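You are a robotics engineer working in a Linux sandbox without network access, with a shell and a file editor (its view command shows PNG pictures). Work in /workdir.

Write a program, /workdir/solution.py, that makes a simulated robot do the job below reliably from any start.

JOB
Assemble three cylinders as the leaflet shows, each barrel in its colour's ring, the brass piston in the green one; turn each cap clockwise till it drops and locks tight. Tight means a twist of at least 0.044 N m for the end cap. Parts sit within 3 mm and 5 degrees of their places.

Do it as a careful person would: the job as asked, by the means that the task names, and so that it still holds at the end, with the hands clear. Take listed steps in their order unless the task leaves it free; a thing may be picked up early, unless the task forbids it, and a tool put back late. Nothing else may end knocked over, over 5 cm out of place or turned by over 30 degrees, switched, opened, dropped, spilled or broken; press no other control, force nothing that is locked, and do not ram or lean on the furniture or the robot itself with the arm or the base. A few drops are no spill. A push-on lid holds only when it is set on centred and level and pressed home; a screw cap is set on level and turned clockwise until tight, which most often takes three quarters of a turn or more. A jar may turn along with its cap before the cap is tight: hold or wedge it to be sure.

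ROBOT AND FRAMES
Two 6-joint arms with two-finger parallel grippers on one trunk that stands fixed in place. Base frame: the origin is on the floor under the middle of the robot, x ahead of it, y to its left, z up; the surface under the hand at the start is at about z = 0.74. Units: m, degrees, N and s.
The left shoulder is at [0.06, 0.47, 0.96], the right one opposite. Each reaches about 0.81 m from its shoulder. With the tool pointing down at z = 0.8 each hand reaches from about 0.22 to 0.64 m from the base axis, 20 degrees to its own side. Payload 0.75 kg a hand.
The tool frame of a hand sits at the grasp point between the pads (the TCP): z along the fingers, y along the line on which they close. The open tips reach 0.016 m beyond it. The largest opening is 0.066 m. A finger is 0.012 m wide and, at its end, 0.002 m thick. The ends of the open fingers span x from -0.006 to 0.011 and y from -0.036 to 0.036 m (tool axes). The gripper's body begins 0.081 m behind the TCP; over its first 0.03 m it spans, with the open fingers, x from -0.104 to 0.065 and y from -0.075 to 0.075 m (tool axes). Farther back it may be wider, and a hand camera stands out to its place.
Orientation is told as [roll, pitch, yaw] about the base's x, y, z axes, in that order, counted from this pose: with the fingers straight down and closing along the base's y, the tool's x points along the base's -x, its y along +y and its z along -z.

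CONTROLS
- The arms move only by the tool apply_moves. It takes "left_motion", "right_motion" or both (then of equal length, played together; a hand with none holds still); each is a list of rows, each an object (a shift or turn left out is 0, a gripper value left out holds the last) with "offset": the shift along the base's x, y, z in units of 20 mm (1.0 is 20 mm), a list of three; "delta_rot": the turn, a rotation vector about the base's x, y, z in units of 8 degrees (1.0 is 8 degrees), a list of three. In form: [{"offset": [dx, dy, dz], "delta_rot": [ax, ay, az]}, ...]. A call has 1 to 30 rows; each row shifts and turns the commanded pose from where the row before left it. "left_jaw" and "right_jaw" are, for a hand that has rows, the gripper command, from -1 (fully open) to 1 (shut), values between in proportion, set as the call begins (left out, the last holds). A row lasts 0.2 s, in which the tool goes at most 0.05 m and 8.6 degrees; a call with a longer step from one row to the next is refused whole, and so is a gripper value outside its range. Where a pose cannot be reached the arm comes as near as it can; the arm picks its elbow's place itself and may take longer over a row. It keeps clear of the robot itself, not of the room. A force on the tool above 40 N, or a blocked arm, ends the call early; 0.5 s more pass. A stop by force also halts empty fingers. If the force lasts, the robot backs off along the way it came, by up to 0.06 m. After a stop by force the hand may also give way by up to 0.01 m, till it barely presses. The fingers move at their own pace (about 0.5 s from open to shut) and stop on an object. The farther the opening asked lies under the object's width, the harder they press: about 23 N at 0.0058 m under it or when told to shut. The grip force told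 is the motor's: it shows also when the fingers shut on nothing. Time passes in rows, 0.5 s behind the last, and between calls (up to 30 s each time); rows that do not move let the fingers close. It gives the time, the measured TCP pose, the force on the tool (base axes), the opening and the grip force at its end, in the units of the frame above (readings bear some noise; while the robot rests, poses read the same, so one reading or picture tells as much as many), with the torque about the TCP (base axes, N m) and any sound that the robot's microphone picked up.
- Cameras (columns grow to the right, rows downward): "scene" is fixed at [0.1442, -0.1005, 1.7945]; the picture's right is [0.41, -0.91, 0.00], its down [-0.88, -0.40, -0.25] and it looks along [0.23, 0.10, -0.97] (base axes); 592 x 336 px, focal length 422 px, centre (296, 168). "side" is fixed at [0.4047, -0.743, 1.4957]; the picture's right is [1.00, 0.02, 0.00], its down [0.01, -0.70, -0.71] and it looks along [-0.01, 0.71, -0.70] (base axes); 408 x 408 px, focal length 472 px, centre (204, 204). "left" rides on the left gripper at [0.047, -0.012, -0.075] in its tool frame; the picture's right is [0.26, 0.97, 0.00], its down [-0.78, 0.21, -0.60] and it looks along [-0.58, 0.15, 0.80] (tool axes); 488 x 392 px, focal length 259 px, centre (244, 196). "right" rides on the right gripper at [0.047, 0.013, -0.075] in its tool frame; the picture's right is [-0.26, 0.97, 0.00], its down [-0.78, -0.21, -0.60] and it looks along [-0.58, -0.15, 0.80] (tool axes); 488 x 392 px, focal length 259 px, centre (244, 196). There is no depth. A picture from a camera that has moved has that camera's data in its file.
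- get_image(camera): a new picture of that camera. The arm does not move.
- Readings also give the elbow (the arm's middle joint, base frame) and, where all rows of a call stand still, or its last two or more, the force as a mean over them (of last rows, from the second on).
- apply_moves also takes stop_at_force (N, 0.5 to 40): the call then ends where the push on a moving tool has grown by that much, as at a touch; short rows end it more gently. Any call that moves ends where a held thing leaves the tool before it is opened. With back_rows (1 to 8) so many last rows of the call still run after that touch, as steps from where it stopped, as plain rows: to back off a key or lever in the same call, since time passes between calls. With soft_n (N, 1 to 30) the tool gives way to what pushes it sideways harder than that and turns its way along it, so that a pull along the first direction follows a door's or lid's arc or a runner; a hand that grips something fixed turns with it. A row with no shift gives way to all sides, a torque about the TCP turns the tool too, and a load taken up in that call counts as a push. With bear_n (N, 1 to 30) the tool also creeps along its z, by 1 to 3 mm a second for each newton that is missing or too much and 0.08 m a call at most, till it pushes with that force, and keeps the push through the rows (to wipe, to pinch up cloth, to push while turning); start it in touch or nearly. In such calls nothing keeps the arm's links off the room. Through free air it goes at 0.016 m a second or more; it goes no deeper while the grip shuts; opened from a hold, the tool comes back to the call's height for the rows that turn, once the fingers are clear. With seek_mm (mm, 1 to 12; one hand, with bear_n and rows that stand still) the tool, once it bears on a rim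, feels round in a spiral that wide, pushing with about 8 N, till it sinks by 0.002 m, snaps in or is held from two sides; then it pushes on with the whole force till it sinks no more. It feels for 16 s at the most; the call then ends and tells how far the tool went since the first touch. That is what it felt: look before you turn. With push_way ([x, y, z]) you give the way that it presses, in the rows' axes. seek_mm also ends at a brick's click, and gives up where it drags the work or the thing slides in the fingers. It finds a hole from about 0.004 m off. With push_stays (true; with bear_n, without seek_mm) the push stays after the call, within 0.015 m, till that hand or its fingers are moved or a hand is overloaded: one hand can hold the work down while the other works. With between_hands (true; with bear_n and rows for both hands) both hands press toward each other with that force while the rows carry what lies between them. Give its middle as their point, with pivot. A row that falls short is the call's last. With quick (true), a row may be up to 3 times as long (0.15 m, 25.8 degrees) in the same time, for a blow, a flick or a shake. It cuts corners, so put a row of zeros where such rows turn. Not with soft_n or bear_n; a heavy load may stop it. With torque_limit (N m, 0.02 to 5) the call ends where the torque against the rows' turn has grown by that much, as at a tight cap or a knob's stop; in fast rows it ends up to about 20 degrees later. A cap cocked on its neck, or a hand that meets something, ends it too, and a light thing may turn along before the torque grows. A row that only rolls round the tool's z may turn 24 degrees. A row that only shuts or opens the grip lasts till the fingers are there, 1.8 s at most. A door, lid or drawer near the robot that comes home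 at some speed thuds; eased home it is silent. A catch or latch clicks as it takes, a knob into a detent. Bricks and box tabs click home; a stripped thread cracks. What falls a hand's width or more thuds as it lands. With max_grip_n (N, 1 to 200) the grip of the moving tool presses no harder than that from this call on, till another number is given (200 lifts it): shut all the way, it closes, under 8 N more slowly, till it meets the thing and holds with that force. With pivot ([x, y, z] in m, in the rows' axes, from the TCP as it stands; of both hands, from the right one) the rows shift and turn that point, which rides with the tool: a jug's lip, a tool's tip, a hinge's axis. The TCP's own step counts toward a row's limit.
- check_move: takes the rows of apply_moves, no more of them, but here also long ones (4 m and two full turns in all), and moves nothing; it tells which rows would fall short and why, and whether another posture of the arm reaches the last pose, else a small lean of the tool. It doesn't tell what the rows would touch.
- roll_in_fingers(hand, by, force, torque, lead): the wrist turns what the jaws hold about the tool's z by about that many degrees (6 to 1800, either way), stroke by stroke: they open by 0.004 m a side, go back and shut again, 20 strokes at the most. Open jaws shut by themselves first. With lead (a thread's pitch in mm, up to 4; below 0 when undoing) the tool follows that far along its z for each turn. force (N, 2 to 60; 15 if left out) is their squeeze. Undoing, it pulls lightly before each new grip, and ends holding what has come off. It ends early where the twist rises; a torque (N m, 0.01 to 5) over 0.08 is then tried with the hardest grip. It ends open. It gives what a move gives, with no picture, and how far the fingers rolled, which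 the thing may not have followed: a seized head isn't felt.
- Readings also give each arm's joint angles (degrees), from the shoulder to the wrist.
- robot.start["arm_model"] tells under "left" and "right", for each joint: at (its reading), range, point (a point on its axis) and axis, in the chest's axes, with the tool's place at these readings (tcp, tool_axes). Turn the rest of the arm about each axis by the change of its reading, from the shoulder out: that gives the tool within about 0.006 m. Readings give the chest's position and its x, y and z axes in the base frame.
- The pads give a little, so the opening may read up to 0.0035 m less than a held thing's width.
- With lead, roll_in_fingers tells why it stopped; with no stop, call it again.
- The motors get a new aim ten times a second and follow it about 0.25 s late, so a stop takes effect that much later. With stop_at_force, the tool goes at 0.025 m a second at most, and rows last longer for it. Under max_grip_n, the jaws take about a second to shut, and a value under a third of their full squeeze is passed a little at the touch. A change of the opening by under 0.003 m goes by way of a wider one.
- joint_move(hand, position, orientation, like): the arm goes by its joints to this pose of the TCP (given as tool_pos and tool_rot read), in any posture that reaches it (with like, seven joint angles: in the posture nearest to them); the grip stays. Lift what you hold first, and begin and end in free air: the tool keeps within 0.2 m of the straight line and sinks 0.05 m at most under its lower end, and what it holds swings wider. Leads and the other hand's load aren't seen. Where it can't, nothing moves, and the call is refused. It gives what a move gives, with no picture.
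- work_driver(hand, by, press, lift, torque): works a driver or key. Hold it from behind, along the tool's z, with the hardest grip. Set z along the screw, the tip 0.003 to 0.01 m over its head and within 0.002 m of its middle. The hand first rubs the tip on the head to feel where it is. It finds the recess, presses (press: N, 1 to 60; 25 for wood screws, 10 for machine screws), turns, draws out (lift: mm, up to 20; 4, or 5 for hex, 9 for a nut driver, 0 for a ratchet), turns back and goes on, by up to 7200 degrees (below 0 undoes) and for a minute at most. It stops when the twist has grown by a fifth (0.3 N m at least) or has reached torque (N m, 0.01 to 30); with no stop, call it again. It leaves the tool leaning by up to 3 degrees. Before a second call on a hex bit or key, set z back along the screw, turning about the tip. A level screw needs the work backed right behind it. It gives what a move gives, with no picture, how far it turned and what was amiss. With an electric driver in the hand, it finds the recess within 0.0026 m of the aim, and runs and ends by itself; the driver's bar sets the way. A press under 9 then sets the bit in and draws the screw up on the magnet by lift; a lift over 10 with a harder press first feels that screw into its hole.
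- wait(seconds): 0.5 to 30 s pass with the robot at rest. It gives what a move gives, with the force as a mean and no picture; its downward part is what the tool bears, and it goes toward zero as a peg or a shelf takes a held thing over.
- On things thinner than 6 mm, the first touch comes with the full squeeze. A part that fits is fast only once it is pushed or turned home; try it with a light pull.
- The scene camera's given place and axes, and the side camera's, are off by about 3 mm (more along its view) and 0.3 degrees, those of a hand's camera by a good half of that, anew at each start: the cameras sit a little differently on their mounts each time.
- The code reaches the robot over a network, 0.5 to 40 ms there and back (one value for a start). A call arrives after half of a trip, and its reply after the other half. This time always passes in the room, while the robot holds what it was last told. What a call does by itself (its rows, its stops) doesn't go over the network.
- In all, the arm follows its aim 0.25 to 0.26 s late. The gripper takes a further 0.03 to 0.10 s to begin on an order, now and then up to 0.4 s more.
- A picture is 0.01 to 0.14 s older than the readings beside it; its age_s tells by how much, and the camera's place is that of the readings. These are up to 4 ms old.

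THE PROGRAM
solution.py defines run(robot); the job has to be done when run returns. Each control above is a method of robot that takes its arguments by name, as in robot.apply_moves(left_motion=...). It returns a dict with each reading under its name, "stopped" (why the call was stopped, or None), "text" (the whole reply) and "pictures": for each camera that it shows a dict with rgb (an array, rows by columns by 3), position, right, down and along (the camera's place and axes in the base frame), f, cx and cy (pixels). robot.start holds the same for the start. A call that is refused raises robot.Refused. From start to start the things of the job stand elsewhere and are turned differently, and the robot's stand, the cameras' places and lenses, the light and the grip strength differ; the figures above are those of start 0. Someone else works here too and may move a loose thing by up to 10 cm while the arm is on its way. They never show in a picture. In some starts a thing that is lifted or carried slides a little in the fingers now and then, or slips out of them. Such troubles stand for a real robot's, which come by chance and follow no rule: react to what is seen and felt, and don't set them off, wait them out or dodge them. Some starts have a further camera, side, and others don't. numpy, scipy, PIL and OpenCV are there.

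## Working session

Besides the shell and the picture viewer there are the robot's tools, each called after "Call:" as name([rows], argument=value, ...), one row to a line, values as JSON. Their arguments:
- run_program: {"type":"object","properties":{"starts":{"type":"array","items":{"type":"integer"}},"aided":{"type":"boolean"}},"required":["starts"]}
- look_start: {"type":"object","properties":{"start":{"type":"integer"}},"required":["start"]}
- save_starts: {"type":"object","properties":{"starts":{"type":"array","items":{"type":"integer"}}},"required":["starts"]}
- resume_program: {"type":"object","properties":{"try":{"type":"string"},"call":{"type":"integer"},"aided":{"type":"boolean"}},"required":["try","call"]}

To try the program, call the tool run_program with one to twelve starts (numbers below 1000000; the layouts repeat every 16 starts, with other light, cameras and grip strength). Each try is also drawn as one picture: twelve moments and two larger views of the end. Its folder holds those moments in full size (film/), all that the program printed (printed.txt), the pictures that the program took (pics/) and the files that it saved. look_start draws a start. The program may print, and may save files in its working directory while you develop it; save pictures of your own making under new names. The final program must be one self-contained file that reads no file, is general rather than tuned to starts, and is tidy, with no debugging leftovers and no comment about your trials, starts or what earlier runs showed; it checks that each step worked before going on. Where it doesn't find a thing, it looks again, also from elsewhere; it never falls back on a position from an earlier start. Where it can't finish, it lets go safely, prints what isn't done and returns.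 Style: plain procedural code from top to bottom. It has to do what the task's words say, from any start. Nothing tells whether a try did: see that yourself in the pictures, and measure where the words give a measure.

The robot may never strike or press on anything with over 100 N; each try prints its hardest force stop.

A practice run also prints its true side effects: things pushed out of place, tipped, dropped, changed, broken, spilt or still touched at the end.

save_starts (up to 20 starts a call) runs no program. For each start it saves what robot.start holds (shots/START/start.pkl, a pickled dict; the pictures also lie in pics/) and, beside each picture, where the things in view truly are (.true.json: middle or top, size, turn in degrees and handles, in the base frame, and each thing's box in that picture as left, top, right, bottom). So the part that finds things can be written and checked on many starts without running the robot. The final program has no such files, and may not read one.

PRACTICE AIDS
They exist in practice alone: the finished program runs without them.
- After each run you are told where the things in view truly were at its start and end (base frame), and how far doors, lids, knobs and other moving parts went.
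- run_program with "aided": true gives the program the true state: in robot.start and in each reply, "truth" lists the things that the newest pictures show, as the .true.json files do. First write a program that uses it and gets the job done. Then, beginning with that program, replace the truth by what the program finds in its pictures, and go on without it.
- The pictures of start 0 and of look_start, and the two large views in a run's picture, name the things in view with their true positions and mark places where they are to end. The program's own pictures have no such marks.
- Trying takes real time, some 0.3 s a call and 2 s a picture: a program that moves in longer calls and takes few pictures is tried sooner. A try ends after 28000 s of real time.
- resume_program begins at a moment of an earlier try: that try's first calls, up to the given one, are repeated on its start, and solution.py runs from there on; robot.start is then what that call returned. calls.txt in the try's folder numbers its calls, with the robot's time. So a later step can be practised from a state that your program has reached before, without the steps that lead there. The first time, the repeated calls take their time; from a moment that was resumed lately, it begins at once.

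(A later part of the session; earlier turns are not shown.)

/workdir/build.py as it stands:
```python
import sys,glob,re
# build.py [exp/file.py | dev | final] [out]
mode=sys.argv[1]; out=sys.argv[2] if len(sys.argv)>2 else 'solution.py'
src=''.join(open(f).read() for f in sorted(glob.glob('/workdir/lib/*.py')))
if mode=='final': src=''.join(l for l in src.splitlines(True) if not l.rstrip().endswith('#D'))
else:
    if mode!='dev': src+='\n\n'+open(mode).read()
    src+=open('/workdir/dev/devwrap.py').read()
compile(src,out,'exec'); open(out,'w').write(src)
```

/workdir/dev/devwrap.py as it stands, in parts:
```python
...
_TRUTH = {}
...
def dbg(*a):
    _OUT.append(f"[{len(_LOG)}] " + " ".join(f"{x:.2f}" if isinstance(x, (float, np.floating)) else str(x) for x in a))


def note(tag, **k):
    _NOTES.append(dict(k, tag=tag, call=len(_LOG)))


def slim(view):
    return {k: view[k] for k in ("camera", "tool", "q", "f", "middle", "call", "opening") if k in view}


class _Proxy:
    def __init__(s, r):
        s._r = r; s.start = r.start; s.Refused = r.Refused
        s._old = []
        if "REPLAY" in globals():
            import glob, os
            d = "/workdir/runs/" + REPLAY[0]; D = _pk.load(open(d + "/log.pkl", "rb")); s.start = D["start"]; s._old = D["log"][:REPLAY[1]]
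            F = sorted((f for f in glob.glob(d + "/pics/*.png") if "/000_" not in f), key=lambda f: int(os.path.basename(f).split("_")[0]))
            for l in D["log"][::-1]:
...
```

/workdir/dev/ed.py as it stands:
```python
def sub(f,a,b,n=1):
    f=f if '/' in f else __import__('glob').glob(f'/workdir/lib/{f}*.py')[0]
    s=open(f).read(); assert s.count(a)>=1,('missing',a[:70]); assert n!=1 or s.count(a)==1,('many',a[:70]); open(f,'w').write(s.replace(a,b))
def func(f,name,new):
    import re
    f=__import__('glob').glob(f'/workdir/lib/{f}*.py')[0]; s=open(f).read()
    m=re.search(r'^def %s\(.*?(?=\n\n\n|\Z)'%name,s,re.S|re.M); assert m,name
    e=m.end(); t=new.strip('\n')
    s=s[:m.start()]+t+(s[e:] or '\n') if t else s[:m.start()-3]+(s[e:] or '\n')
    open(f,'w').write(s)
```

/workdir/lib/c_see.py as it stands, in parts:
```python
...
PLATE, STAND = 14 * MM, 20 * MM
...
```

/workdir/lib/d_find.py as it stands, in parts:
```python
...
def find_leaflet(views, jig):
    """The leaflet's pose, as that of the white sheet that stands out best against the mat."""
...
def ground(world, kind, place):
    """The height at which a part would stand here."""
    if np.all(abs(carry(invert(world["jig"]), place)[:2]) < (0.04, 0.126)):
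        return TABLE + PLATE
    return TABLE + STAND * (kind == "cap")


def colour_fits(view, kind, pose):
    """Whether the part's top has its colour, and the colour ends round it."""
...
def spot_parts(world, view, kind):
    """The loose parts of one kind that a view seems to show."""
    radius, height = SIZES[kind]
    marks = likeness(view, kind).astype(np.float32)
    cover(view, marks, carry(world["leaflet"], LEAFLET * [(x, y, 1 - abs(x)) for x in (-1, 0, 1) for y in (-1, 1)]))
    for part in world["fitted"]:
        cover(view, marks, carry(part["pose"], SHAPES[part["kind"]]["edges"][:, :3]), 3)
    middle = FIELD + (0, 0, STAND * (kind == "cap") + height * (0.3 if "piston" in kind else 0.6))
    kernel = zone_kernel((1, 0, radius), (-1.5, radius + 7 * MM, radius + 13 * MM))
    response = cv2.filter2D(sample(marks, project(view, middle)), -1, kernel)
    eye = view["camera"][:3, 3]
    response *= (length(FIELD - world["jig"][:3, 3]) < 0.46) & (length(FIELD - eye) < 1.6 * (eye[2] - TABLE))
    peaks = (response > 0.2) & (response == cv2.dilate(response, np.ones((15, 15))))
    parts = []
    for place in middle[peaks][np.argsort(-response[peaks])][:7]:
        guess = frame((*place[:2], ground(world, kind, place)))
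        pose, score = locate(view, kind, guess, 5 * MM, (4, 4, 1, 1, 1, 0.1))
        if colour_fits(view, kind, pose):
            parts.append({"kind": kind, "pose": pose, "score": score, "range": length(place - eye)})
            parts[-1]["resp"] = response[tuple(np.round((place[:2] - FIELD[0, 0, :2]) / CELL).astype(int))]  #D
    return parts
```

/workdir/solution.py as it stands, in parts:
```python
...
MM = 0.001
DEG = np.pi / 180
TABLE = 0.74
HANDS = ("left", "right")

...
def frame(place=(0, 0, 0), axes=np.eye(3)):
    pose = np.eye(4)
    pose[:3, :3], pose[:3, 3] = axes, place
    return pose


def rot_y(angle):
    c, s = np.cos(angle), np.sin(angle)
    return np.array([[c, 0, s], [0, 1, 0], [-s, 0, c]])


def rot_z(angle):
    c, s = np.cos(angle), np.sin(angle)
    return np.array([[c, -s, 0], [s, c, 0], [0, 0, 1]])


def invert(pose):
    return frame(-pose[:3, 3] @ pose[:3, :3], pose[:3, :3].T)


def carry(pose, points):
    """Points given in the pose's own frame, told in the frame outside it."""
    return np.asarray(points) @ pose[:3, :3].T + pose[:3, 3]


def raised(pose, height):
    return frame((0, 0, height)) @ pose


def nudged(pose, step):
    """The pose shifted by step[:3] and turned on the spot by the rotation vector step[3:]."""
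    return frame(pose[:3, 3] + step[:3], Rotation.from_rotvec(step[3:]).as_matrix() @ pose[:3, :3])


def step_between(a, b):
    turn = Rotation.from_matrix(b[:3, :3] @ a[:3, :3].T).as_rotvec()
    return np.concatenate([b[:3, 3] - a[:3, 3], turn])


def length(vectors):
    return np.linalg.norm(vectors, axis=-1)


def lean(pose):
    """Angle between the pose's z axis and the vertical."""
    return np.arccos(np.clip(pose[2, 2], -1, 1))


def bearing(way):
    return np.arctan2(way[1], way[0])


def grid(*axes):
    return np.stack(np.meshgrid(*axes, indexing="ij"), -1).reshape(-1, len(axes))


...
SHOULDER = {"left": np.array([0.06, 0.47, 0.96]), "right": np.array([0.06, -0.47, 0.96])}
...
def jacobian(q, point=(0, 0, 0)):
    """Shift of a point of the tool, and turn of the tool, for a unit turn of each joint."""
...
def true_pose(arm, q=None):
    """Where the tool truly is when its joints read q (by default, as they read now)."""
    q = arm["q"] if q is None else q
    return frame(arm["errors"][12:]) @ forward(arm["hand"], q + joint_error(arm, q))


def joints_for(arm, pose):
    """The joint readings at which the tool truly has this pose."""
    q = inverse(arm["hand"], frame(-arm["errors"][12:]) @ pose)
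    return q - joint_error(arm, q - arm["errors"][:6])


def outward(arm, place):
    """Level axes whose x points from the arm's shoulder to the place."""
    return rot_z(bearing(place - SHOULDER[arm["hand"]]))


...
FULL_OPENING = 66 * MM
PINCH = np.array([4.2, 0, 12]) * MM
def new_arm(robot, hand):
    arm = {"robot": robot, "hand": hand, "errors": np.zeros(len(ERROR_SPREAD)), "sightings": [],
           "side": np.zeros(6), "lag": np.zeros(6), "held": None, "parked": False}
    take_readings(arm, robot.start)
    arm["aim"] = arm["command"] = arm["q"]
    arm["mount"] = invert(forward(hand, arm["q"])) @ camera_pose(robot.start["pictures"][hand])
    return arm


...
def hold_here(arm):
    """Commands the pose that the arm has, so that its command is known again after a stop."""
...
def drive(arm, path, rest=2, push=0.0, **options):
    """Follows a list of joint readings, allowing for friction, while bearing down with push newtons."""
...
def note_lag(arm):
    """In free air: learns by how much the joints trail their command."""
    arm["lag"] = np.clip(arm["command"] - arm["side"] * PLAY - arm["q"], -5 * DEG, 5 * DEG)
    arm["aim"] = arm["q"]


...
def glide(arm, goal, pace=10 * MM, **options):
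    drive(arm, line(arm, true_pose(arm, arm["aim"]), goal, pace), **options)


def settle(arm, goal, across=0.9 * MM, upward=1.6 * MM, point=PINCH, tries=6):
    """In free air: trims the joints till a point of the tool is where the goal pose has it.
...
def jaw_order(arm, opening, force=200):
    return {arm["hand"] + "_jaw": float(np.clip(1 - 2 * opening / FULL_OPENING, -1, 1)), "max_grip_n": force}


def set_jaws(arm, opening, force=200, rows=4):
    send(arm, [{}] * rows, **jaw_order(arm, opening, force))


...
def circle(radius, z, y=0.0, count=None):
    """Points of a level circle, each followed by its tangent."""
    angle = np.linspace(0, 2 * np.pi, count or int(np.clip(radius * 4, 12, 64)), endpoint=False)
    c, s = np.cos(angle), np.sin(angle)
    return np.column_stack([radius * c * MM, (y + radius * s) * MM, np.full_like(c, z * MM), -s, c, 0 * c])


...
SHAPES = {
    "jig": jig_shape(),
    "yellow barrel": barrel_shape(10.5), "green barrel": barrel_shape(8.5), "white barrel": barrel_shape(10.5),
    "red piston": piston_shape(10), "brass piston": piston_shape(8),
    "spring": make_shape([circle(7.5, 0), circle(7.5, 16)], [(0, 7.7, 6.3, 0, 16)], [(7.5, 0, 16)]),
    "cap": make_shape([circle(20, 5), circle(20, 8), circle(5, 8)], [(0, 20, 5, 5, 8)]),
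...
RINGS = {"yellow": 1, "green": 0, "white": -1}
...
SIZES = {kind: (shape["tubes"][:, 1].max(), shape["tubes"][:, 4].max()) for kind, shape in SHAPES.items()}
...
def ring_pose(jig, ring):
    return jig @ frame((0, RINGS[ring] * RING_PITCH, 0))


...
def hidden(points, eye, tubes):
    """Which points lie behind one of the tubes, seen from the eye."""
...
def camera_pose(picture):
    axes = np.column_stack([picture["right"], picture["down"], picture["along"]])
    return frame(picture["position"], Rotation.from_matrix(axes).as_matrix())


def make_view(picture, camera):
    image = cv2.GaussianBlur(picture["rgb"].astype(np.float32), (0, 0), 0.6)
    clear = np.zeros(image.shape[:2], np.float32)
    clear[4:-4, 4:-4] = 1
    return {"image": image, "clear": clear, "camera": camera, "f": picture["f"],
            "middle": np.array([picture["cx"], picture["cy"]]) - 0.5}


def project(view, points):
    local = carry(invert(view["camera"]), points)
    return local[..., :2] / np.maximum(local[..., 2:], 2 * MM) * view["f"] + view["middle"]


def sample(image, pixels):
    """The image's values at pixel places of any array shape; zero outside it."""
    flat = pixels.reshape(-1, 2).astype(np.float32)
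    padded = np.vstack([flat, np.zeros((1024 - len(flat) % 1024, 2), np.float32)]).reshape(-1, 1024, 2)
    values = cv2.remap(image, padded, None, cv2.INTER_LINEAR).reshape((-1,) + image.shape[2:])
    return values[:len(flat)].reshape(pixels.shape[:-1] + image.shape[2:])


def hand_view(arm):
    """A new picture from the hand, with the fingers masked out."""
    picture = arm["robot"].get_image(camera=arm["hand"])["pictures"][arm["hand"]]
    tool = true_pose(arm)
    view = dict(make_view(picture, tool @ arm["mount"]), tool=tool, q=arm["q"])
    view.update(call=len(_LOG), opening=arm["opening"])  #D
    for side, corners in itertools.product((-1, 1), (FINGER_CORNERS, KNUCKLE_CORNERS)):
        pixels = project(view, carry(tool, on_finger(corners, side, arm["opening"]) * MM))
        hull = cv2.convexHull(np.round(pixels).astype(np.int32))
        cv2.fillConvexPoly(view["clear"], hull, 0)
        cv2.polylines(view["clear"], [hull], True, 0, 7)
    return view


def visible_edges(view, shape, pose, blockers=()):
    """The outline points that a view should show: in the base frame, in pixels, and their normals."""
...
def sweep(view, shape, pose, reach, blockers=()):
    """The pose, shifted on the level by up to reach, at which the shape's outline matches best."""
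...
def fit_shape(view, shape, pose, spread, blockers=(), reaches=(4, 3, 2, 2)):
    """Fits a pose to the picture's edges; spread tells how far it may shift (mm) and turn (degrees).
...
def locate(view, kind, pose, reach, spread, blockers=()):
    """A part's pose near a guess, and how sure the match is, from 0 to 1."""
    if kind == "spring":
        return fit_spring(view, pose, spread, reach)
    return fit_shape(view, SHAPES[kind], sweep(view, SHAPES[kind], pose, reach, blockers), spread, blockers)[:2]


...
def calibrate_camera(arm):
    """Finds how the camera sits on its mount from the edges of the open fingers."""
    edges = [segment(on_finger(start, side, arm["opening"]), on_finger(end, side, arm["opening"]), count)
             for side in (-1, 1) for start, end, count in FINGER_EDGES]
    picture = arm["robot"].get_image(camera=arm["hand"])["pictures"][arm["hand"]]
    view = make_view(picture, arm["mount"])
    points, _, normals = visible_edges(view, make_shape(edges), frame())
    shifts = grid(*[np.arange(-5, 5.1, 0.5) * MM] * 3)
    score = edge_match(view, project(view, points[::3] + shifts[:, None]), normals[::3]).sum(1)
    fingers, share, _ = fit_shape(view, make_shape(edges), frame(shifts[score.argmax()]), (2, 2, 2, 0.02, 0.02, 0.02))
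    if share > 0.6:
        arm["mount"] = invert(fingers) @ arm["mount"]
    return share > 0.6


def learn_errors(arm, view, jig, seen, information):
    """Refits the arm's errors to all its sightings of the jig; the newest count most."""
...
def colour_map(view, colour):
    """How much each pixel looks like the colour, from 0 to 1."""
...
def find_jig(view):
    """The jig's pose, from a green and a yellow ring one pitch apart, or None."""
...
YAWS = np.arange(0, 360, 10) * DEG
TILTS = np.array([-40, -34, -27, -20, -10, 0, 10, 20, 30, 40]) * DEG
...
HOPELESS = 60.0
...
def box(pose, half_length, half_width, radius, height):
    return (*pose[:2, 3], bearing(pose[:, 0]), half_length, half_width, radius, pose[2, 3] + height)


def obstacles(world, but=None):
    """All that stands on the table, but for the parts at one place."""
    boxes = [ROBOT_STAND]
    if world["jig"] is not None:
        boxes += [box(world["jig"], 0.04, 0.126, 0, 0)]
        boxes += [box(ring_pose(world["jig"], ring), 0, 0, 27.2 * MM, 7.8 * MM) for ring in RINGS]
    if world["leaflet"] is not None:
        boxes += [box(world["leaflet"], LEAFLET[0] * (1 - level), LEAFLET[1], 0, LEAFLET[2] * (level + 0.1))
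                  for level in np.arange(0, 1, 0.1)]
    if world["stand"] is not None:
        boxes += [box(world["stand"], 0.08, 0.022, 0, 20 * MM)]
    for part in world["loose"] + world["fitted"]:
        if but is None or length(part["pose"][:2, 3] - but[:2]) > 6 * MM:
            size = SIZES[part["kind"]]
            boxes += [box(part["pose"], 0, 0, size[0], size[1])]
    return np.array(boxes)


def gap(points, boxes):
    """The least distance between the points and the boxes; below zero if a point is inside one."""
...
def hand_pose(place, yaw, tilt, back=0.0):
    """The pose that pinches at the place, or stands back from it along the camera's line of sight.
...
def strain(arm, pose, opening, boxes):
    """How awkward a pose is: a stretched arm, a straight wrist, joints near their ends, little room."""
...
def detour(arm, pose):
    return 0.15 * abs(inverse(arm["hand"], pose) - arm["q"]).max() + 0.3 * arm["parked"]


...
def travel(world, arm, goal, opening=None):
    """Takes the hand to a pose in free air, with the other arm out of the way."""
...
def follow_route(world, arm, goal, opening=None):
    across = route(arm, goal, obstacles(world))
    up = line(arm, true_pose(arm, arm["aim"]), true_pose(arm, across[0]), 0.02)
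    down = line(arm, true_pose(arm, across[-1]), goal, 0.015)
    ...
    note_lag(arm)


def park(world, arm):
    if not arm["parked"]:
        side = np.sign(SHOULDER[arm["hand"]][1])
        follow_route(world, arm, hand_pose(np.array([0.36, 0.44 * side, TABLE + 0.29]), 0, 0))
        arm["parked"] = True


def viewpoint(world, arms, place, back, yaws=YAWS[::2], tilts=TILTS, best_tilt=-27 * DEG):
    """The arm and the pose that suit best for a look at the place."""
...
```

View /workdir/v/a.png

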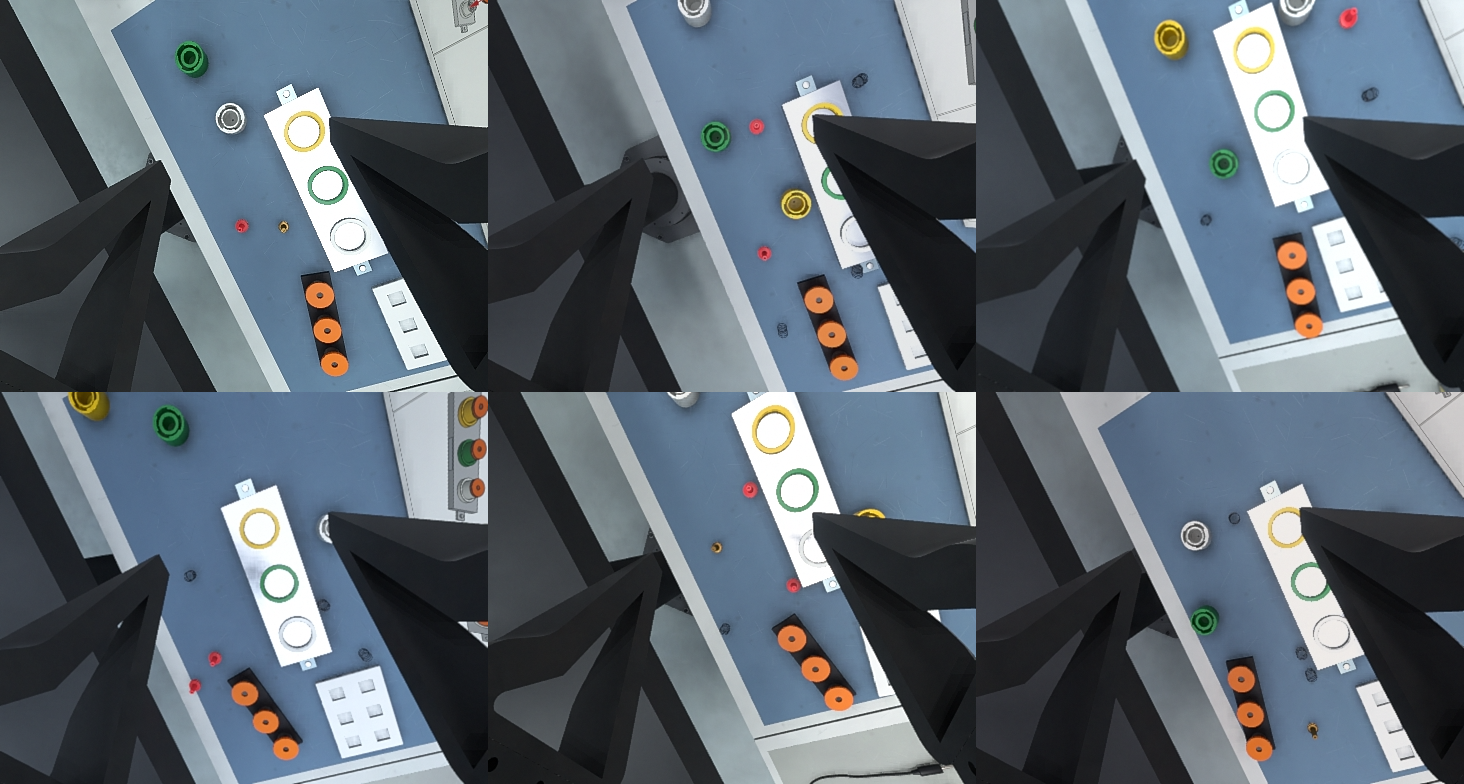

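```bash
cd /workdir; cat > lib/f_survey.py <<'E'


# ---------------------------------------------------------------- looking round

# Places on the left arm's side that are looked at from high up; the right arm's are their mirror images.
OVERVIEW = [(0.42, 0), (0.31, 0.26), (0.6, 0.29)]
# Looks at the jig from unlike postures: shift along it, distance, yaw from the shoulder's bearing, tilt.
PROBES = [(0.04, 0.13, -140, -35), (0.06, 0.06, 155, -25), (0.04, 0.07, 50, 25), (0.06, 0.1, -10, 10)]


def blockers_in(world, view):
    """The fitted parts and the part in the hand, as shapes and poses."""
    parts = [(SHAPES[part["kind"]], part["pose"]) for part in world["fitted"] if part["kind"] != "spring"]
    if view["held"] is not None:
        parts.append((SHAPES[view["held"]["kind"]], view["tool"] @ view["held"]["pose"]))
    return parts


def reckon_camera(view):
    """Places a hand view anew, by what is now known of its arm's errors."""
    view["tool"] = true_pose(view["arm"], view["q"])
    view["camera"] = view["tool"] @ view["arm"]["mount"]


def sight_jig(world, view):
    """Gives the jig's pose as a hand view shows it, or None, and learns the arm's errors from it."""
    reckon_camera(view)
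    arm, blockers = view["arm"], blockers_in(world, view)
    rough = len(arm["sightings"]) < 5
    guess = find_jig(view) if rough else None
    if guess is None and arm["sightings"]:
        guess = world["jig"]
    if guess is None or len(visible_edges(view, SHAPES["jig"], guess, blockers)[0]) < (300 if rough else 120):
        return None
    guess = sweep(view, SHAPES["jig"], guess, 8 * MM if rough else 4 * MM, blockers)
    spread, reaches = ((20, 20, 20, 5, 5, 5), (6, 4, 3, 2, 2)) if rough else ((4, 4, 4, 1.5, 1.5, 1.5), (3, 3, 2, 2))
    seen, share, information = fit_shape(view, SHAPES["jig"], guess, spread, blockers, reaches)
    dbg("    jig", arm["hand"], share, step_between(world["jig"], seen) / np.repeat([MM, DEG], 3))  #D
    if share < 0.55:
        return None
    learn_errors(arm, view, world["jig"], seen, information)
    seen = invert(view["tool"]) @ seen
    reckon_camera(view)
    return view["tool"] @ seen


def look(world, arm):
    view = hand_view(arm)
    view["jig"] = sight_jig(world, view)
    return view


def look_at(world, arms, place, back, **choice):
    """Goes to look at a place with one of these arms; gives the view, or None if the place is out of reach."""
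    arm, pose = viewpoint(world, arms, np.array(place), back, **choice)
    if arm is None:
        return None
    travel(world, arm, pose, FULL_OPENING)
    if not arm["camera known"]:
        calibrate_camera(arm)
    return hand_view(arm) if world["jig"] is None else look(world, arm)


def scene_view(world):
    """A new picture from the fixed camera. Until the jig is found, it is looked for in that."""
    picture = world["robot"].get_image(camera="scene")["pictures"]["scene"]
    view = make_view(picture, camera_pose(picture))
    view["call"] = len(_LOG)  #D
    guess = find_jig(view) if world["jig"] is None else None
    if guess is not None:
        jig, share, _ = fit_shape(view, SHAPES["jig"], guess, (5, 5, 0.1, 0.01, 0.01, 3), reaches=(3, 2, 2))
        dbg("scene jig", share, jig[:3, 3] / MM, bearing(jig[:, 0]) / DEG)  #D
        world["jig"] = jig
    return view


def note_parts(world, view):
    """Adds what a view shows to the list of loose parts; of two that overlap, the surer one stays."""
    for kind in sorted({kind for kind, _ in steps_left(world)}):
        for part in spot_parts(world, view, kind):
            rivals = [other for other in world["loose"] if length(other["pose"][:2, 3] - part["pose"][:2, 3])
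                      < max(SIZES[kind][0] + SIZES[other["kind"]][0] - 4 * MM, 18 * MM * (other["kind"] == kind))]
            if part["score"] > 0.42 and all(part["score"] - other["score"]
                                            > (part["range"] - other["range"]) * (other["kind"] == kind)
                                            for other in rivals):
                forget(world, *rivals)
                world["loose"].append(part)


def forget(world, *parts):
    for group in ("loose", "fitted"):
        world[group] = [other for other in world[group] if not any(other is part for part in parts)]


def survey(world):
    """Finds the jig, the leaflet, the mat and the parts, and learns the errors of both arms."""
    for arm in world["arms"]:
        hold_here(arm)
        note_lag(arm)
        park(world, arm)
    scene, views = scene_view(world), []
    for arm, (x, y) in itertools.product(world["arms"], OVERVIEW):
        views.append(look_at(world, [arm], (x, y * SIDES[arm["hand"]], TABLE), 0.29))
        if world["jig"] is None:
            scene_view(world)
    views = [view for view in views if view]
    if world["jig"] is None:
        guesses = [guess for guess in map(find_jig, views) if guess is not None]
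        if not guesses:
            raise RuntimeError("the jig is nowhere to be seen")
        world["jig"] = nudged(guesses[0], np.median([step_between(guesses[0], guess) for guess in guesses], 0))
    for view in views:
        sight_jig(world, view)
    world["leaflet"] = find_leaflet([scene, *views], world["jig"])
    for arm, (shift, back, yaw, tilt) in itertools.product(world["arms"][::-1], PROBES):
        side = SIDES[arm["hand"]]
        place = world["jig"][:3, 3] + (0, shift * side, 0)
        yaws = bearing(place - SHOULDER[arm["hand"]]) + side * (yaw + np.arange(-20, 21, 10)) * DEG
        views.append(look_at(world, [arm], place, back, yaws=yaws, best_tilt=tilt * DEG))
    for view in filter(None, views):
        reckon_camera(view)
        note("survey", view=slim(view))  #D
        note_parts(world, view)
        world["mat"] |= sample(colour_map(view, "mat"), project(view, FIELD)) > 0.6
    note("mat", mat=world["mat"], jig=world["jig"], leaflet=world["leaflet"])  #D
    show_parts(world)  #D


def search(world, kind):
    """Looks for a part: first round the place where one was lost, then all over the table."""
    jig = world["jig"][:3, 3]
    places = list(grid([jig[0] - 0.14, jig[0] + 0.12], jig[1] + np.linspace(-0.36, 0.36, 5), [TABLE]))
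    places.sort(key=lambda place: length(place - world["lost at"]))
    for place in [(*world["lost at"][:2], TABLE), *places]:
        view = look_at(world, world["arms"], place, 0.2)
        if view:
            note("search", view=slim(view), at=np.array(place))  #D
            note_parts(world, view)
        if any(part["kind"] == kind for part in world["loose"]):
            return
    raise RuntimeError(f"no {kind} is to be seen")


def examine(view, part, reach):
    """Refits a loose part's pose to a close view; tells whether it is there."""
    kind = part["kind"]
    pose, score = locate(view, kind, part["pose"], reach, (5, 5, 1.5, 1, 1, 0.01))
    leaning, better = locate(view, kind, pose, 2 * MM, (5, 5, 3, 12, 12, 0.01))
    if better > score + 0.1:
        pose, score = leaning, better
    dbg("  examine", kind, score, step_between(part["pose"], pose)[:3] / MM, "lean", lean(pose) / DEG, tru(pose, kind))  #D
    note("examine", view=slim(view), fits=[(kind, pose)])  #D
    part.update(pose=pose, score=score, range=0.0)
    return score > 0.5 and colour_fits(view, kind, pose)


def turned_to_gap(view, barrel):
    """A barrel's pose with its x axis through one of the three dark gaps between its ledges."""
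    points = circle(16.5, 25, count=72)[:, :3]
    pixels = project(view, carry(barrel, points))
    shown = sample(view["clear"], pixels) > 0.99
    angle, light = bearing(points.T)[shown], np.log(sample(view["image"], pixels).sum(1) + 20)[shown]
    waves = np.column_stack([wave(k * angle) for k in (3, 1, 0) for wave in (np.cos, np.sin)])
    third = np.linalg.lstsq(waves, light, rcond=None)[0][:2]
    return barrel @ frame(axes=rot_z(bearing(-third) / 3))


def turned_to_lug(view, cap):
    """A cap's pose with its x axis through one of the three lugs that show under its rim from the side."""
    points = circle(16.5, 0.3, count=120)[:, :3]
    eye = carry(invert(cap), view["camera"][:3, 3])
    pixels = project(view, carry(cap, points))
    angle = bearing(points.T)
    shown = (np.cos(angle - bearing(eye)) > 0.3) & (sample(view["clear"], pixels) > 0.99)
    shown &= ~hidden(points, eye, np.array([(0, 20.6, -1, 5, 8)]) * MM)
    orange = sample(view["image"], pixels)[shown] @ (1, 0, -1)
    turns = np.arange(0, 120, 2) * DEG
    lugs = np.cos(3 * (angle[shown] - turns[:, None])) > np.cos(33 * DEG)
    return cap @ frame(axes=rot_z(turns[np.argmax(lugs @ (orange - np.percentile(orange, 70)))]))
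E
cat > lib/g_handle.py <<'E'


# ---------------------------------------------------------------- picking up and setting down

# For each sort of part, in millimetres: the fingertips' height on it, its width there, and the grip in newtons.
GRIPS = {"barrel": (14, 39.2, 200), "piston": (13.5, 7, 200), "spring": (9, 14.7, 8), "cap": (3.5, 39.2, 200)}
# In millimetres above the jig's plate: the mouth that a part enters, and the seat on which it ends.
MOUTHS = {"barrel": 7.8, "piston": 23.4, "spring": 23.4, "cap": 25}
SEATS = {"barrel": 0, "piston": 2.5, "spring": 7, "cap": 21}
# The tilt of the hand at which each sort is handled best.
BEST_TILTS = {"barrel": -20 * DEG, "piston": -20 * DEG, "spring": -25 * DEG, "cap": 5 * DEG}
TIPS = np.array([(10, 0, 16.4), (-1.2, 0, 16.6)]) * MM
RELAY_COST = 4.0


def sort_of(kind):
    return kind.split()[-1]


def open_width(kind):
    return (GRIPS[sort_of(kind)][1] + 13) * MM


def grip_pose(kind, pose, yaw, tilt):
    """The hand's pose for gripping a part that has this pose."""
    hand = hand_pose(np.zeros(3), yaw, tilt)
    height = GRIPS[sort_of(kind)][0] * MM - carry(hand, TIPS)[:, 2].min()
    return frame(carry(pose, (0, 0, height))) @ hand


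def grip_costs(world, kind, pose):
    """How awkward it is to hold a part at this pose, for each arm, tilt and yaw."""
    boxes = obstacles(world, but=pose[:3, 3])
    return np.array([[[strain(arm, grip_pose(kind, pose, yaw, tilt), open_width(kind), boxes)
                       + 3 * (tilt - BEST_TILTS[sort_of(kind)]) ** 2
                       for yaw in YAWS] for tilt in TILTS] for arm in world["arms"]])


def plan_grip(world, part, seat):
    """For each arm, tilt and yaw: the cost of bringing the part to its seat, and whether one grip will do."""
    take, give = grip_costs(world, part["kind"], part["pose"]), grip_costs(world, part["kind"], seat)
    relayed = give.min() + RELAY_COST * (1 + 2 * world["relays"])
    if part.get("lugs known"):
        turn = round((bearing(part["pose"][:, 0]) - bearing(seat[:, 0])) / YAWS[1])
        give = np.min([np.roll(give, turn + k * len(YAWS) // 3, 2) for k in range(3)], 0)
    else:
        give = np.broadcast_to(give.min(2, keepdims=True), give.shape)
    return take + np.minimum(give, relayed), give < relayed


def lose(world, part):
    forget(world, part)
    world["lost at"] = part["pose"][:3, 3]
    raise RuntimeError(f"the {part['kind']} is not where it was")


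def read_lugs(world, cap):
    view = look_at(world, world["arms"], carry(cap["pose"], (0, 0, 16 * MM)), 0.03, tilts=np.array([30, 35, 40]) * DEG,
                   best_tilt=40 * DEG)
    if not view or not examine(view, cap, 15 * MM):
        lose(world, cap)
    cap.update({"pose": turned_to_lug(view, cap["pose"]), "lugs known": True})
    dbg("  lug error", phase_error(cap["pose"], "cap", 60))  #D
    note("lugs", view=slim(view), fits=[("cap", cap["pose"])])  #D


def approach(world, part, seat):
    """Brings a hand over the part; gives the arm, the grip's yaw and tilt, and whether that grip reaches the seat."""
    chosen = None
    for _ in range(3):
        costs, direct = plan_grip(world, part, seat)
        if chosen is not None and costs[chosen] < costs.min() + 1.5:
            break
        if costs.min() >= HOPELESS:
            lose(world, part)
        chosen = np.unravel_index(costs.argmin(), costs.shape)
        arm, tilt, yaw = world["arms"][chosen[0]], TILTS[chosen[1]], YAWS[chosen[2]]
        dbg(" plan", part["kind"], part["pose"][:3, 3] / MM, arm["hand"], "tilt", tilt / DEG, "yaw", yaw / DEG, "cost", costs.min(), direct[chosen])  #D
        travel(world, arm, raised(grip_pose(part["kind"], part["pose"], yaw, tilt), 0.04), FULL_OPENING)
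        view = look(world, arm)
        there = examine(view, part, 15 * MM)
        if not there:
            forget(world, part)
        note_parts(world, view)
        if not there:
            lose(world, part)
    return arm, yaw, tilt, direct[chosen]


def pick_up(world, arm, part, yaw, tilt):
    """Grips the part that the hand hovers over, and lifts it."""
    kind = part["kind"]
    tips, width, force = GRIPS[sort_of(kind)]
    above = SIZES[kind][1] + (6 - tips) * MM
    glide(arm, raised(grip_pose(kind, part["pose"], yaw, tilt), above), **jaw_order(arm, open_width(kind)))
    if not examine(hand_view(arm), part, 4 * MM):
        lose(world, part)
    goal = grip_pose(kind, part["pose"], yaw, tilt)
    settle(arm, raised(goal, above), across=1.5 * MM, upward=3 * MM)
    glide(arm, goal, pace=3 * MM)
    settle(arm, goal, upward=(0.7 if kind == "cap" else 1.3) * MM, tries=10)
    dbg("  at grip", step_between(goal, true_pose(arm)) / np.repeat([MM, DEG], 3))  #D
    set_jaws(arm, 0, force, rows=8)
    dbg("  closed", arm["opening"] / MM)  #D
    if abs(arm["opening"] / MM - width) > 2.5:
        raise RuntimeError(f"the fingers have missed the {kind}")
    forget(world, part)
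    arm["held"] = dict(part, pose=invert(true_pose(arm)) @ part["pose"])
    arm["held"]["pose"][1, 3] = 0
    glide(arm, raised(goal, 0.03))
    note_lag(arm)
    check_hold(hand_view(arm))


def check_hold(view):
    """Refits the pose of the part in the fingers."""
    arm, held = view["arm"], view["held"]
    if arm["opening"] < (GRIPS[sort_of(held["kind"])][1] - 4) * MM:
        raise RuntimeError(f"the {held['kind']} has slipped")
    pose, score = locate(dict(view, camera=arm["mount"]), held["kind"], held["pose"], 3 * MM, (2, 0.7, 2, 1, 5, 1))
    dbg("  held", score, step_between(held["pose"], pose) / np.repeat([MM, DEG], 3), "lean", lean(view["tool"] @ pose) / DEG, tru(view["tool"] @ pose, held["kind"]))  #D
    note("held", view=slim(view), fits=[(held["kind"], view["tool"] @ pose)])  #D
    if score > 0.45:
        held["pose"] = pose


def holding_pose(world, arm, target, turns=YAWS):
    """The least awkward pose of the hand that has the held part at the target, turned by one of these angles."""
    boxes = obstacles(world, but=target[:3, 3])
    poses = [target @ frame(axes=rot_z(turn)) @ invert(arm["held"]["pose"]) for turn in turns]
    return min(poses, key=lambda pose: strain(arm, pose, arm["opening"], boxes) + detour(arm, pose))


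def let_go(arm):
    """Opens the fingers a little, and rises clear."""
    set_jaws(arm, arm["opening"] + 8 * MM, rows=5)
    arm["held"] = None
    glide(arm, raised(true_pose(arm), 0.035), pace=5 * MM)
    note_lag(arm)


def free_spot(world, arms):
    """A place on the bare mat that these arms reach with ease."""
    room = cv2.distanceTransform(world["mat"].astype(np.uint8), cv2.DIST_L2, 3)[::6, ::6].ravel() * CELL
    places, boxes = FIELD[::6, ::6].reshape(-1, 3), obstacles(world)
    room = np.minimum(room + 0.025, [gap(place[None], boxes[boxes[:, 6] > TABLE]) for place in places])
    stretch = np.max([abs(length(places[:, :2] - SHOULDER[arm["hand"]][:2]) - 0.45) for arm in arms], 0)
    return places[np.argmin(stretch + 3 * np.maximum(0.07 - room, 0) + 0.3 * length(places - world["jig"][:3, 3]))]


def set_down(world, arm, arms):
    """Stands the held part on the mat, where these arms reach it."""
    held = arm["held"]
    spot = free_spot(world, arms)
    goal = holding_pose(world, arm, frame(spot))
    dbg(" set down", spot / MM)  #D
    travel(world, arm, raised(goal, 0.03))
    check_hold(look(world, arm))
    goal = holding_pose(world, arm, frame(spot), [bearing((goal @ held["pose"])[:, 0])])
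    glide(arm, raised(goal, 4 * MM), pace=5 * MM)
    settle(arm, raised(goal, 4 * MM), across=3 * MM)
    lower(arm, TABLE - 4 * MM, 0.5)
    world["loose"].append({"kind": held["kind"], "pose": frame(spot), "score": 1.0, "range": 0.3})
    let_go(arm)


# ---------------------------------------------------------------- fitting parts

# How a part is led in: its cant in degrees, how far beyond the mouth it lands in millimetres, the push in newtons.
ENTRIES = {"barrel": (0, 0, 2), "piston": (10, 1.3, 2), "spring": (0, 0, 1), "cap": (6, 1.3, 4)}


def foot(arm):
    """Where the middle of the held part's underside is."""
    return carry(true_pose(arm), arm["held"]["pose"][:3, 3])


def creep(arm, shift, push):
    """Makes a small shift without turning the elbow, whose friction would make the hand jerk."""
    weight = np.array([1, 1, 1, 0.02, 0.02, 0.02])
    system = jacobian(arm["aim"], PINCH) * (1, 1, 0, 1, 1, 1) * weight[:, None]
    turn = np.linalg.lstsq(system, np.r_[shift, 0, 0, 0], rcond=None)[0]
    drive(arm, [arm["aim"] + turn / 2, arm["aim"] + turn], rest=1, push=push)


def lower(arm, height, push):
    """Lowers the held part to a height, or until it stands on something."""
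    heights = [foot(arm)[2]]
    while heights[-1] > height + 0.3 * MM and (len(heights) < 3 or heights[-3] - heights[-1] > 0.4 * MM):
        creep(arm, (0, 0, np.clip(height - heights[-1], -1.7 * MM, -0.8 * MM)), push)
        heights.append(foot(arm)[2])
    dbg("   lower", (np.array(heights) - height) / MM)  #D


def fitted_part(world, ring, sort):
    return next((part for part in world["fitted"] if part["ring"] == ring and sort_of(part["kind"]) == sort), None)


def axis_seen(world, view, ring):
    """The pose of a ring, or of the barrel in it, as a close view shows it; and how sure the match is."""
    blockers = blockers_in(world, view)
    jig, score = locate(view, "jig", world["jig"] if view["jig"] is None else view["jig"], 3 * MM,
                        (2, 2, 1, 0.3, 0.3, 0.3), blockers)
    barrel = fitted_part(world, ring, "barrel")
    if barrel is None:
        return ring_pose(jig, ring), score
    in_hand = blockers[-1:] if view["held"] else []
    return locate(view, barrel["kind"], ring_pose(jig, ring), 1.5 * MM, (1, 1, 0.3, 0.1, 0.1, 0.01), in_hand)


def lead_in(arm, mouth, aside):
    """Sets the held part's low edge into the mouth, slides it home and lowers it; tells whether it went in."""
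    held = arm["held"]
    sort = sort_of(held["kind"])
    cant, lead, push = ENTRIES[sort]
    place, axes = mouth[:3, 3], outward(arm, mouth[:3, 3])
    where = lambda: (foot(arm) - place) @ axes / MM  #D

    def tipped(pose, pivot, angle):
        return frame(pivot, axes @ rot_y(angle * DEG) @ axes.T) @ frame(-pivot) @ pose

    start = frame(axes @ np.add((lead, 0, 4.5), aside) * MM) @ tipped(mouth @ invert(held["pose"]), place, -cant)
    glide(arm, raised(start, 0.5 * MM), pace=3 * MM)
    settle(arm, start, across=0.6 * MM, upward=2 * MM, point=held["pose"][:3, 3], tries=8)
    dbg("   above", where())  #D
    lower(arm, place[2] - 0.8 * MM, 0.01)
    dbg("   down", where(), tru(mouth, held["kind"]))  #D
    drive(arm, [arm["aim"]] * 4, push=np.linspace(push / 4, push, 4))
    dbg("   pushed", where())  #D
    for _ in range(4 if cant else 0):
        if foot(arm)[2] < place[2] - 1.8 * MM:
            break
        creep(arm, -0.7 * MM * axes[:, 0], push)
        dbg("   slide", where())  #D
    arm["aim"] = arm["q"]
    drive(arm, [joints_for(arm, tipped(true_pose(arm), foot(arm), angle)) for angle in range(cant + 1)], push=push)
    dbg("   level", where())  #D
    depth = min(MOUTHS[sort] - SEATS[sort], GRIPS[sort][0] - 2.5) * MM
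    lower(arm, place[2] - depth, push)
    view = hand_view(arm)
    check_hold(view)
    dbg("   in", where())  #D
    return foot(arm)[2] < place[2] - max(0.55 * depth, 1.5 * MM)


def insert(world, arm, ring, seat):
    """Brings the held part into its ring or barrel, and lets it go there."""
    held = arm["held"]
    sort = sort_of(held["kind"])
    goal = holding_pose(world, arm, seat, YAWS[::len(YAWS) // 3] if sort == "cap" else YAWS)
    mouth = goal @ held["pose"]
    travel(world, arm, raised(goal, 0.025))
    for aside in [(0, 0, 0), (0.5, 0.8, 0), (0.5, -0.8, 0), (-0.8, 0, 0)]:
        for height in (0.025, 0.01):
            glide(arm, raised(mouth @ invert(held["pose"]), height), pace=5 * MM)
            note_lag(arm)
            view = look(world, arm)
            check_hold(view)
            axis, score = axis_seen(world, view, ring)
            dbg("  axis", score, (carry(axis, (0, 0, MOUTHS[sort] * MM)) - mouth[:3, 3]) / MM)  #D
            note("axis", view=slim(view), fits=[(ring + " barrel", axis)])  #D
            if score > 0.5:
                mouth[:3, 3] = carry(axis, (0, 0, MOUTHS[sort] * MM))
        if lead_in(arm, mouth, aside):
            let_go(arm)
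            return
    glide(arm, raised(true_pose(arm), 0.025), pace=5 * MM)
    raise RuntimeError(f"the {held['kind']} does not go in")


def check_seated(world, arm, kind, ring):
    """Looks whether a part sits in its place, and notes it as fitted if it does."""
    sort = sort_of(kind)
    view = look_at(world, [arm], carry(ring_pose(world["jig"], ring), (0, 0, 0.025)), 0.03)
    axis, score = axis_seen(world, view, ring)
    seat = raised(axis, SEATS[sort] * MM)
    pose, score = locate(view, kind, seat, 1 * MM, (0.5, 0.5, 0.3, 0.5, 0.5, 0.01), blockers_in(world, view))
    dbg(" SEATED", kind, ring, score, step_between(seat, pose)[:3] / MM, tru(seat, kind))  #D
    note("seated", view=slim(view), fits=[(kind, pose)], ring=ring)  #D
    world["fitted"].append({"kind": kind, "ring": ring, "pose": raised(ring_pose(world["jig"], ring), SEATS[sort] * MM)})
    if sort == "spring":
        fitted_part(world, ring, "barrel")["pose"][:3, :3] = rot_z(bearing(turned_to_gap(view, axis)[:, 0]))
        dbg("  gap error", phase_error(fitted_part(world, ring, "barrel")["pose"], ring + " barrel", 110))  #D


def fit_part(world, kind, ring):
    """Moves one part of this kind: into its place if one grip will do, or else to where the next grip can."""
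    if not any(part["kind"] == kind for part in world["loose"]):
        search(world, kind)
    barrel = fitted_part(world, ring, "barrel")
    seat = raised(barrel["pose"] if barrel else ring_pose(world["jig"], ring), MOUTHS[sort_of(kind)] * MM)
    part = min((part for part in world["loose"] if part["kind"] == kind),
               key=lambda part: plan_grip(world, part, seat)[0].min() + 60 * max(0.65 - part["score"], 0))
    if kind == "cap":
        read_lugs(world, part)
    arm, yaw, tilt, direct = approach(world, part, seat)
    pick_up(world, arm, part, yaw, tilt)
    if direct:
        insert(world, arm, ring, seat)
        check_seated(world, arm, kind, ring)
    else:
        nearest = min(world["arms"], key=lambda other: length(seat[:3, 3] - SHOULDER[other["hand"]]))
        set_down(world, arm, [arm, nearest])
        world["relays"] += 1


# ---------------------------------------------------------------- locking the caps

PRESS = 20.0
PRESS_OPENING = 25 * MM
STROKE = np.arange(0, 91, 10) * DEG


def press_pose(top, yaw, tilt):
    """The pose in which both fingertips stand on a cap, on either side of its middle."""
    hand = hand_pose(np.zeros(3), yaw, tilt)
    tips = carry(hand, TIPS)
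    return frame(top - tips[tips[:, 2] < tips[:, 2].min() + 0.5 * MM].mean(0)) @ hand


def plan_stroke(world, top):
    """The arm, first yaw and tilt that suit best for turning a cap clockwise."""
    boxes = obstacles(world, but=top)
    costs = np.array([[[strain(arm, press_pose(top, yaw, tilt), PRESS_OPENING, boxes) + 3 * abs(tilt)
                        for yaw in YAWS] for tilt in TILTS] for arm in world["arms"]])
    costs = np.max([np.roll(costs, k, 2) for k in range(len(STROKE))], 0)
    arm, tilt, yaw = np.unravel_index(costs.argmin(), costs.shape)
    dbg(" stroke", arm, TILTS[tilt] / DEG, YAWS[yaw] / DEG, costs.min())  #D
    return world["arms"][arm], YAWS[yaw], TILTS[tilt]


def stroke(arm, poses, push):
    """Turns the hand through these poses; gives the twist about the vertical on the way to each."""
    twists = []
    for pose in poses[1:]:
        drive(arm, np.linspace(arm["aim"], joints_for(arm, pose), 4)[1:], rest=0, push=push)
        twists.append(arm["reply"][arm["hand"] + "_torque"][2])
    return np.array(twists)


def lock_cap(world, ring):
    """Presses the cap down with the fingertips, which also holds its barrel, and turns it until it is tight."""
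    cap = fitted_part(world, ring, "cap")
    top = carry(cap["pose"], (0, 0, SIZES["cap"][1]))
    arm, yaw, tilt = plan_stroke(world, top)
    travel(world, arm, raised(press_pose(top, yaw, tilt), 0.02), PRESS_OPENING)
    idle = stroke(arm, [raised(press_pose(top, yaw - turn, tilt), 0.02) for turn in STROKE], 0)
    dbg("  idle", idle)  #D
    for _ in range(2):
        drive(arm, [joints_for(arm, raised(press_pose(top, yaw - turn, tilt), 0.02)) for turn in STROKE[::-1]])
        note_lag(arm)
        view = look(world, arm)
        pose, score = locate(view, "cap", cap["pose"], 3 * MM, (2, 2, 2, 0.5, 0.5, 0.01))
        dbg("  cap", score, step_between(cap["pose"], pose)[:3] / MM, tru(pose, "cap"), tru(pose, ring + " barrel"))  #D
        note("lock", view=slim(view), fits=[("cap", pose)])  #D
        top = carry(pose, (0, 0, SIZES["cap"][1]))
        poses = [press_pose(top, yaw - turn, tilt) for turn in STROKE]
        glide(arm, raised(poses[0], 5 * MM), pace=5 * MM)
        settle(arm, raised(poses[0], 5 * MM))
        glide(arm, poses[0], pace=2 * MM)
        drive(arm, [arm["aim"]] * 5, push=np.linspace(2, PRESS, 5))
        dbg("  pressed", step_between(poses[0], true_pose(arm)) / np.repeat([MM, DEG], 3), arm["reply"][arm["hand"] + "_force"])  #D
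        twist = stroke(arm, poses, PRESS) - idle
        dbg("  twist", twist, step_between(poses[-1], true_pose(arm)) / np.repeat([MM, DEG], 3), arm["reply"][arm["hand"] + "_force"])  #D
        drive(arm, [arm["aim"]] * 4, rest=0, push=np.linspace(PRESS, 0, 4))
        glide(arm, raised(poses[-1], 0.02), pace=4 * MM)
    hand_view(arm); dbg(" LOCKED", ring, tru(pose, "cap"), tru(pose, ring + " barrel"))  #D
    cap["tight"] = True
E
cat > lib/h_run.py <<'E'


# ---------------------------------------------------------------- the job

STEPS = ([(ring + " barrel", ring) for ring in RINGS]
         + [("brass piston" if ring == "green" else "red piston", ring) for ring in RINGS]
         + [(kind, ring) for kind in ("spring", "cap") for ring in RINGS])
ATTEMPTS = 8


def is_done(world, kind, ring):
    part = fitted_part(world, ring, sort_of(kind))
    return part is not None and (kind != "cap" or "tight" in part)


def steps_left(world):
    return [step for step in STEPS if not is_done(world, *step)]


def free_hands(world):
    """Sets down what a hand still holds, and lifts both hands clear of the work."""
    for arm in world["arms"]:
        if arm["held"] is not None and arm["opening"] > 3 * MM and arm["reply"][arm["hand"] + "_grip_force"] > 2:
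            set_down(world, arm, [arm])
        elif not arm["parked"]:
            if arm["held"] is not None:
                world["lost at"] = foot(arm)
            let_go(arm)


def do_step(world, kind, ring):
    world["relays"] = 0
    for _ in range(ATTEMPTS):
        dbg("STEP", kind, ring)  #D
        try:
            if fitted_part(world, ring, sort_of(kind)) is None:
                fit_part(world, kind, ring)
            else:
                lock_cap(world, ring)
        except (RuntimeError, world["robot"].Refused) as trouble:
            dbg("TROUBLE", trouble)  #D
            free_hands(world)
        if is_done(world, kind, ring):
            return
    raise RuntimeError(f"the {kind} for the {ring} ring could not be fitted")


def run(robot):
    world = {"robot": robot, "arms": [new_arm(robot, hand) for hand in SIDES], "jig": None, "leaflet": None,
             "mat": np.zeros(FIELD.shape[:2], bool), "stand": None, "loose": [], "fitted": []}
    try:
        survey(world)
        world["lost at"] = world["jig"][:3, 3]
        for kind, ring in STEPS:
            do_step(world, kind, ring)
    except (RuntimeError, robot.Refused) as trouble:
        print("Stopped:", trouble)
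    for arm in world["arms"]:
        park(world, arm)
    for kind, ring in steps_left(world):
        print(f"Not done: the {kind} for the {ring} ring")
E
cd dev; python3 - <<'E'
from ed import *
sub('a','HANDS = ("left", "right")','SIDES = {"left": 1, "right": -1}')
sub('b','"held": None, "parked": False}','"held": None, "parked": False, "camera known": False}')
sub('c','tool=tool, q=arm["q"])','tool=tool, arm=arm, q=arm["q"], held=arm["held"])')
sub('c','''        arm["mount"] = invert(fingers) @ arm["mount"]
    return share > 0.6''','''        arm.update({"mount": invert(fingers) @ arm["mount"], "camera known": True})''')
sub('e','''        side = np.sign(SHOULDER[arm["hand"]][1])
        follow_route(world, arm, hand_pose(np.array([0.36, 0.44 * side, TABLE + 0.29]), 0, 0))''','''        follow_route(world, arm, hand_pose(np.array([0.36, 0.44 * SIDES[arm["hand"]], TABLE + 0.29]), 0, 0))''')
sub('e','''    if world["stand"] is not None:
        boxes += [box(world["stand"], 0.08, 0.022, 0, 20 * MM)]
''','''    boxes += [box(pose, 0, 0, 30 * MM, 0) for pose in world["stand"]]
''')
sub('h','"stand": None','"stand": []')
sub('f','''    note("mat",''','''    world["stand"] = [part["pose"] for part in world["loose"] if part["kind"] == "cap"]
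    note("mat",''')
sub('d','''    return TABLE + STAND * (kind == "cap")''','''    on_stand = any(length(pose[:2, 3] - place[:2]) < 25 * MM for pose in world["stand"])
    return TABLE + STAND * (on_stand if world["stand"] else kind == "cap")''')
sub('d','''    middle = FIELD + (0, 0, STAND * (kind == "cap") + height''','''    middle = FIELD + (0, 0, STAND / 2 * (kind == "cap") + height''')
sub('d','locate(view, kind, guess, 5 * MM,','locate(view, kind, guess, (12 if kind == "cap" else 5) * MM,')
sub('/workdir/dev/devwrap.py','class _Proxy:','''_NAMES = {"yellow barrel": "wide-bore barrel", "white barrel": "wide-bore barrel", "green barrel": "narrow-bore barrel", "red piston": "large piston",
          "brass piston": "small piston", "spring": "coil spring", "cap": "end cap"}


def _near(pose, kind):
    c = [t for t in _TRUTH["last"] or [] if t["name"] == _NAMES[kind]]
    return min(c, key=lambda t: length(np.array(t["centre"]) - pose[:3, 3])) if c else None


def tru(pose, kind):
    t = _near(pose, kind)
    return "" if t is None else "T<%s %d,%d,%d y%d t%d>" % (kind.split()[-1], *np.round(np.array(t["centre"]) * 1000), t["yaw"], t["tilt"])


def phase_error(pose, kind, offset):
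    t = _near(pose, kind)
    return None if t is None else (bearing(pose[:, 0]) / DEG - t["yaw"] - offset + 60) % 120 - 60


def show_parts(world):
    dbg("PARTS", " | ".join("%s %d,%d %.2f" % (p["kind"], *(p["pose"][:2, 3] * 1000), p["score"]) for p in sorted(world["loose"], key=lambda p: p["kind"])))


class _Proxy:''')
E
cd ..; python3 build.py dev; python3 -m pyflakes solution.py 2>&1 | head
```

```text
python3.13: No module named pyflakes
```

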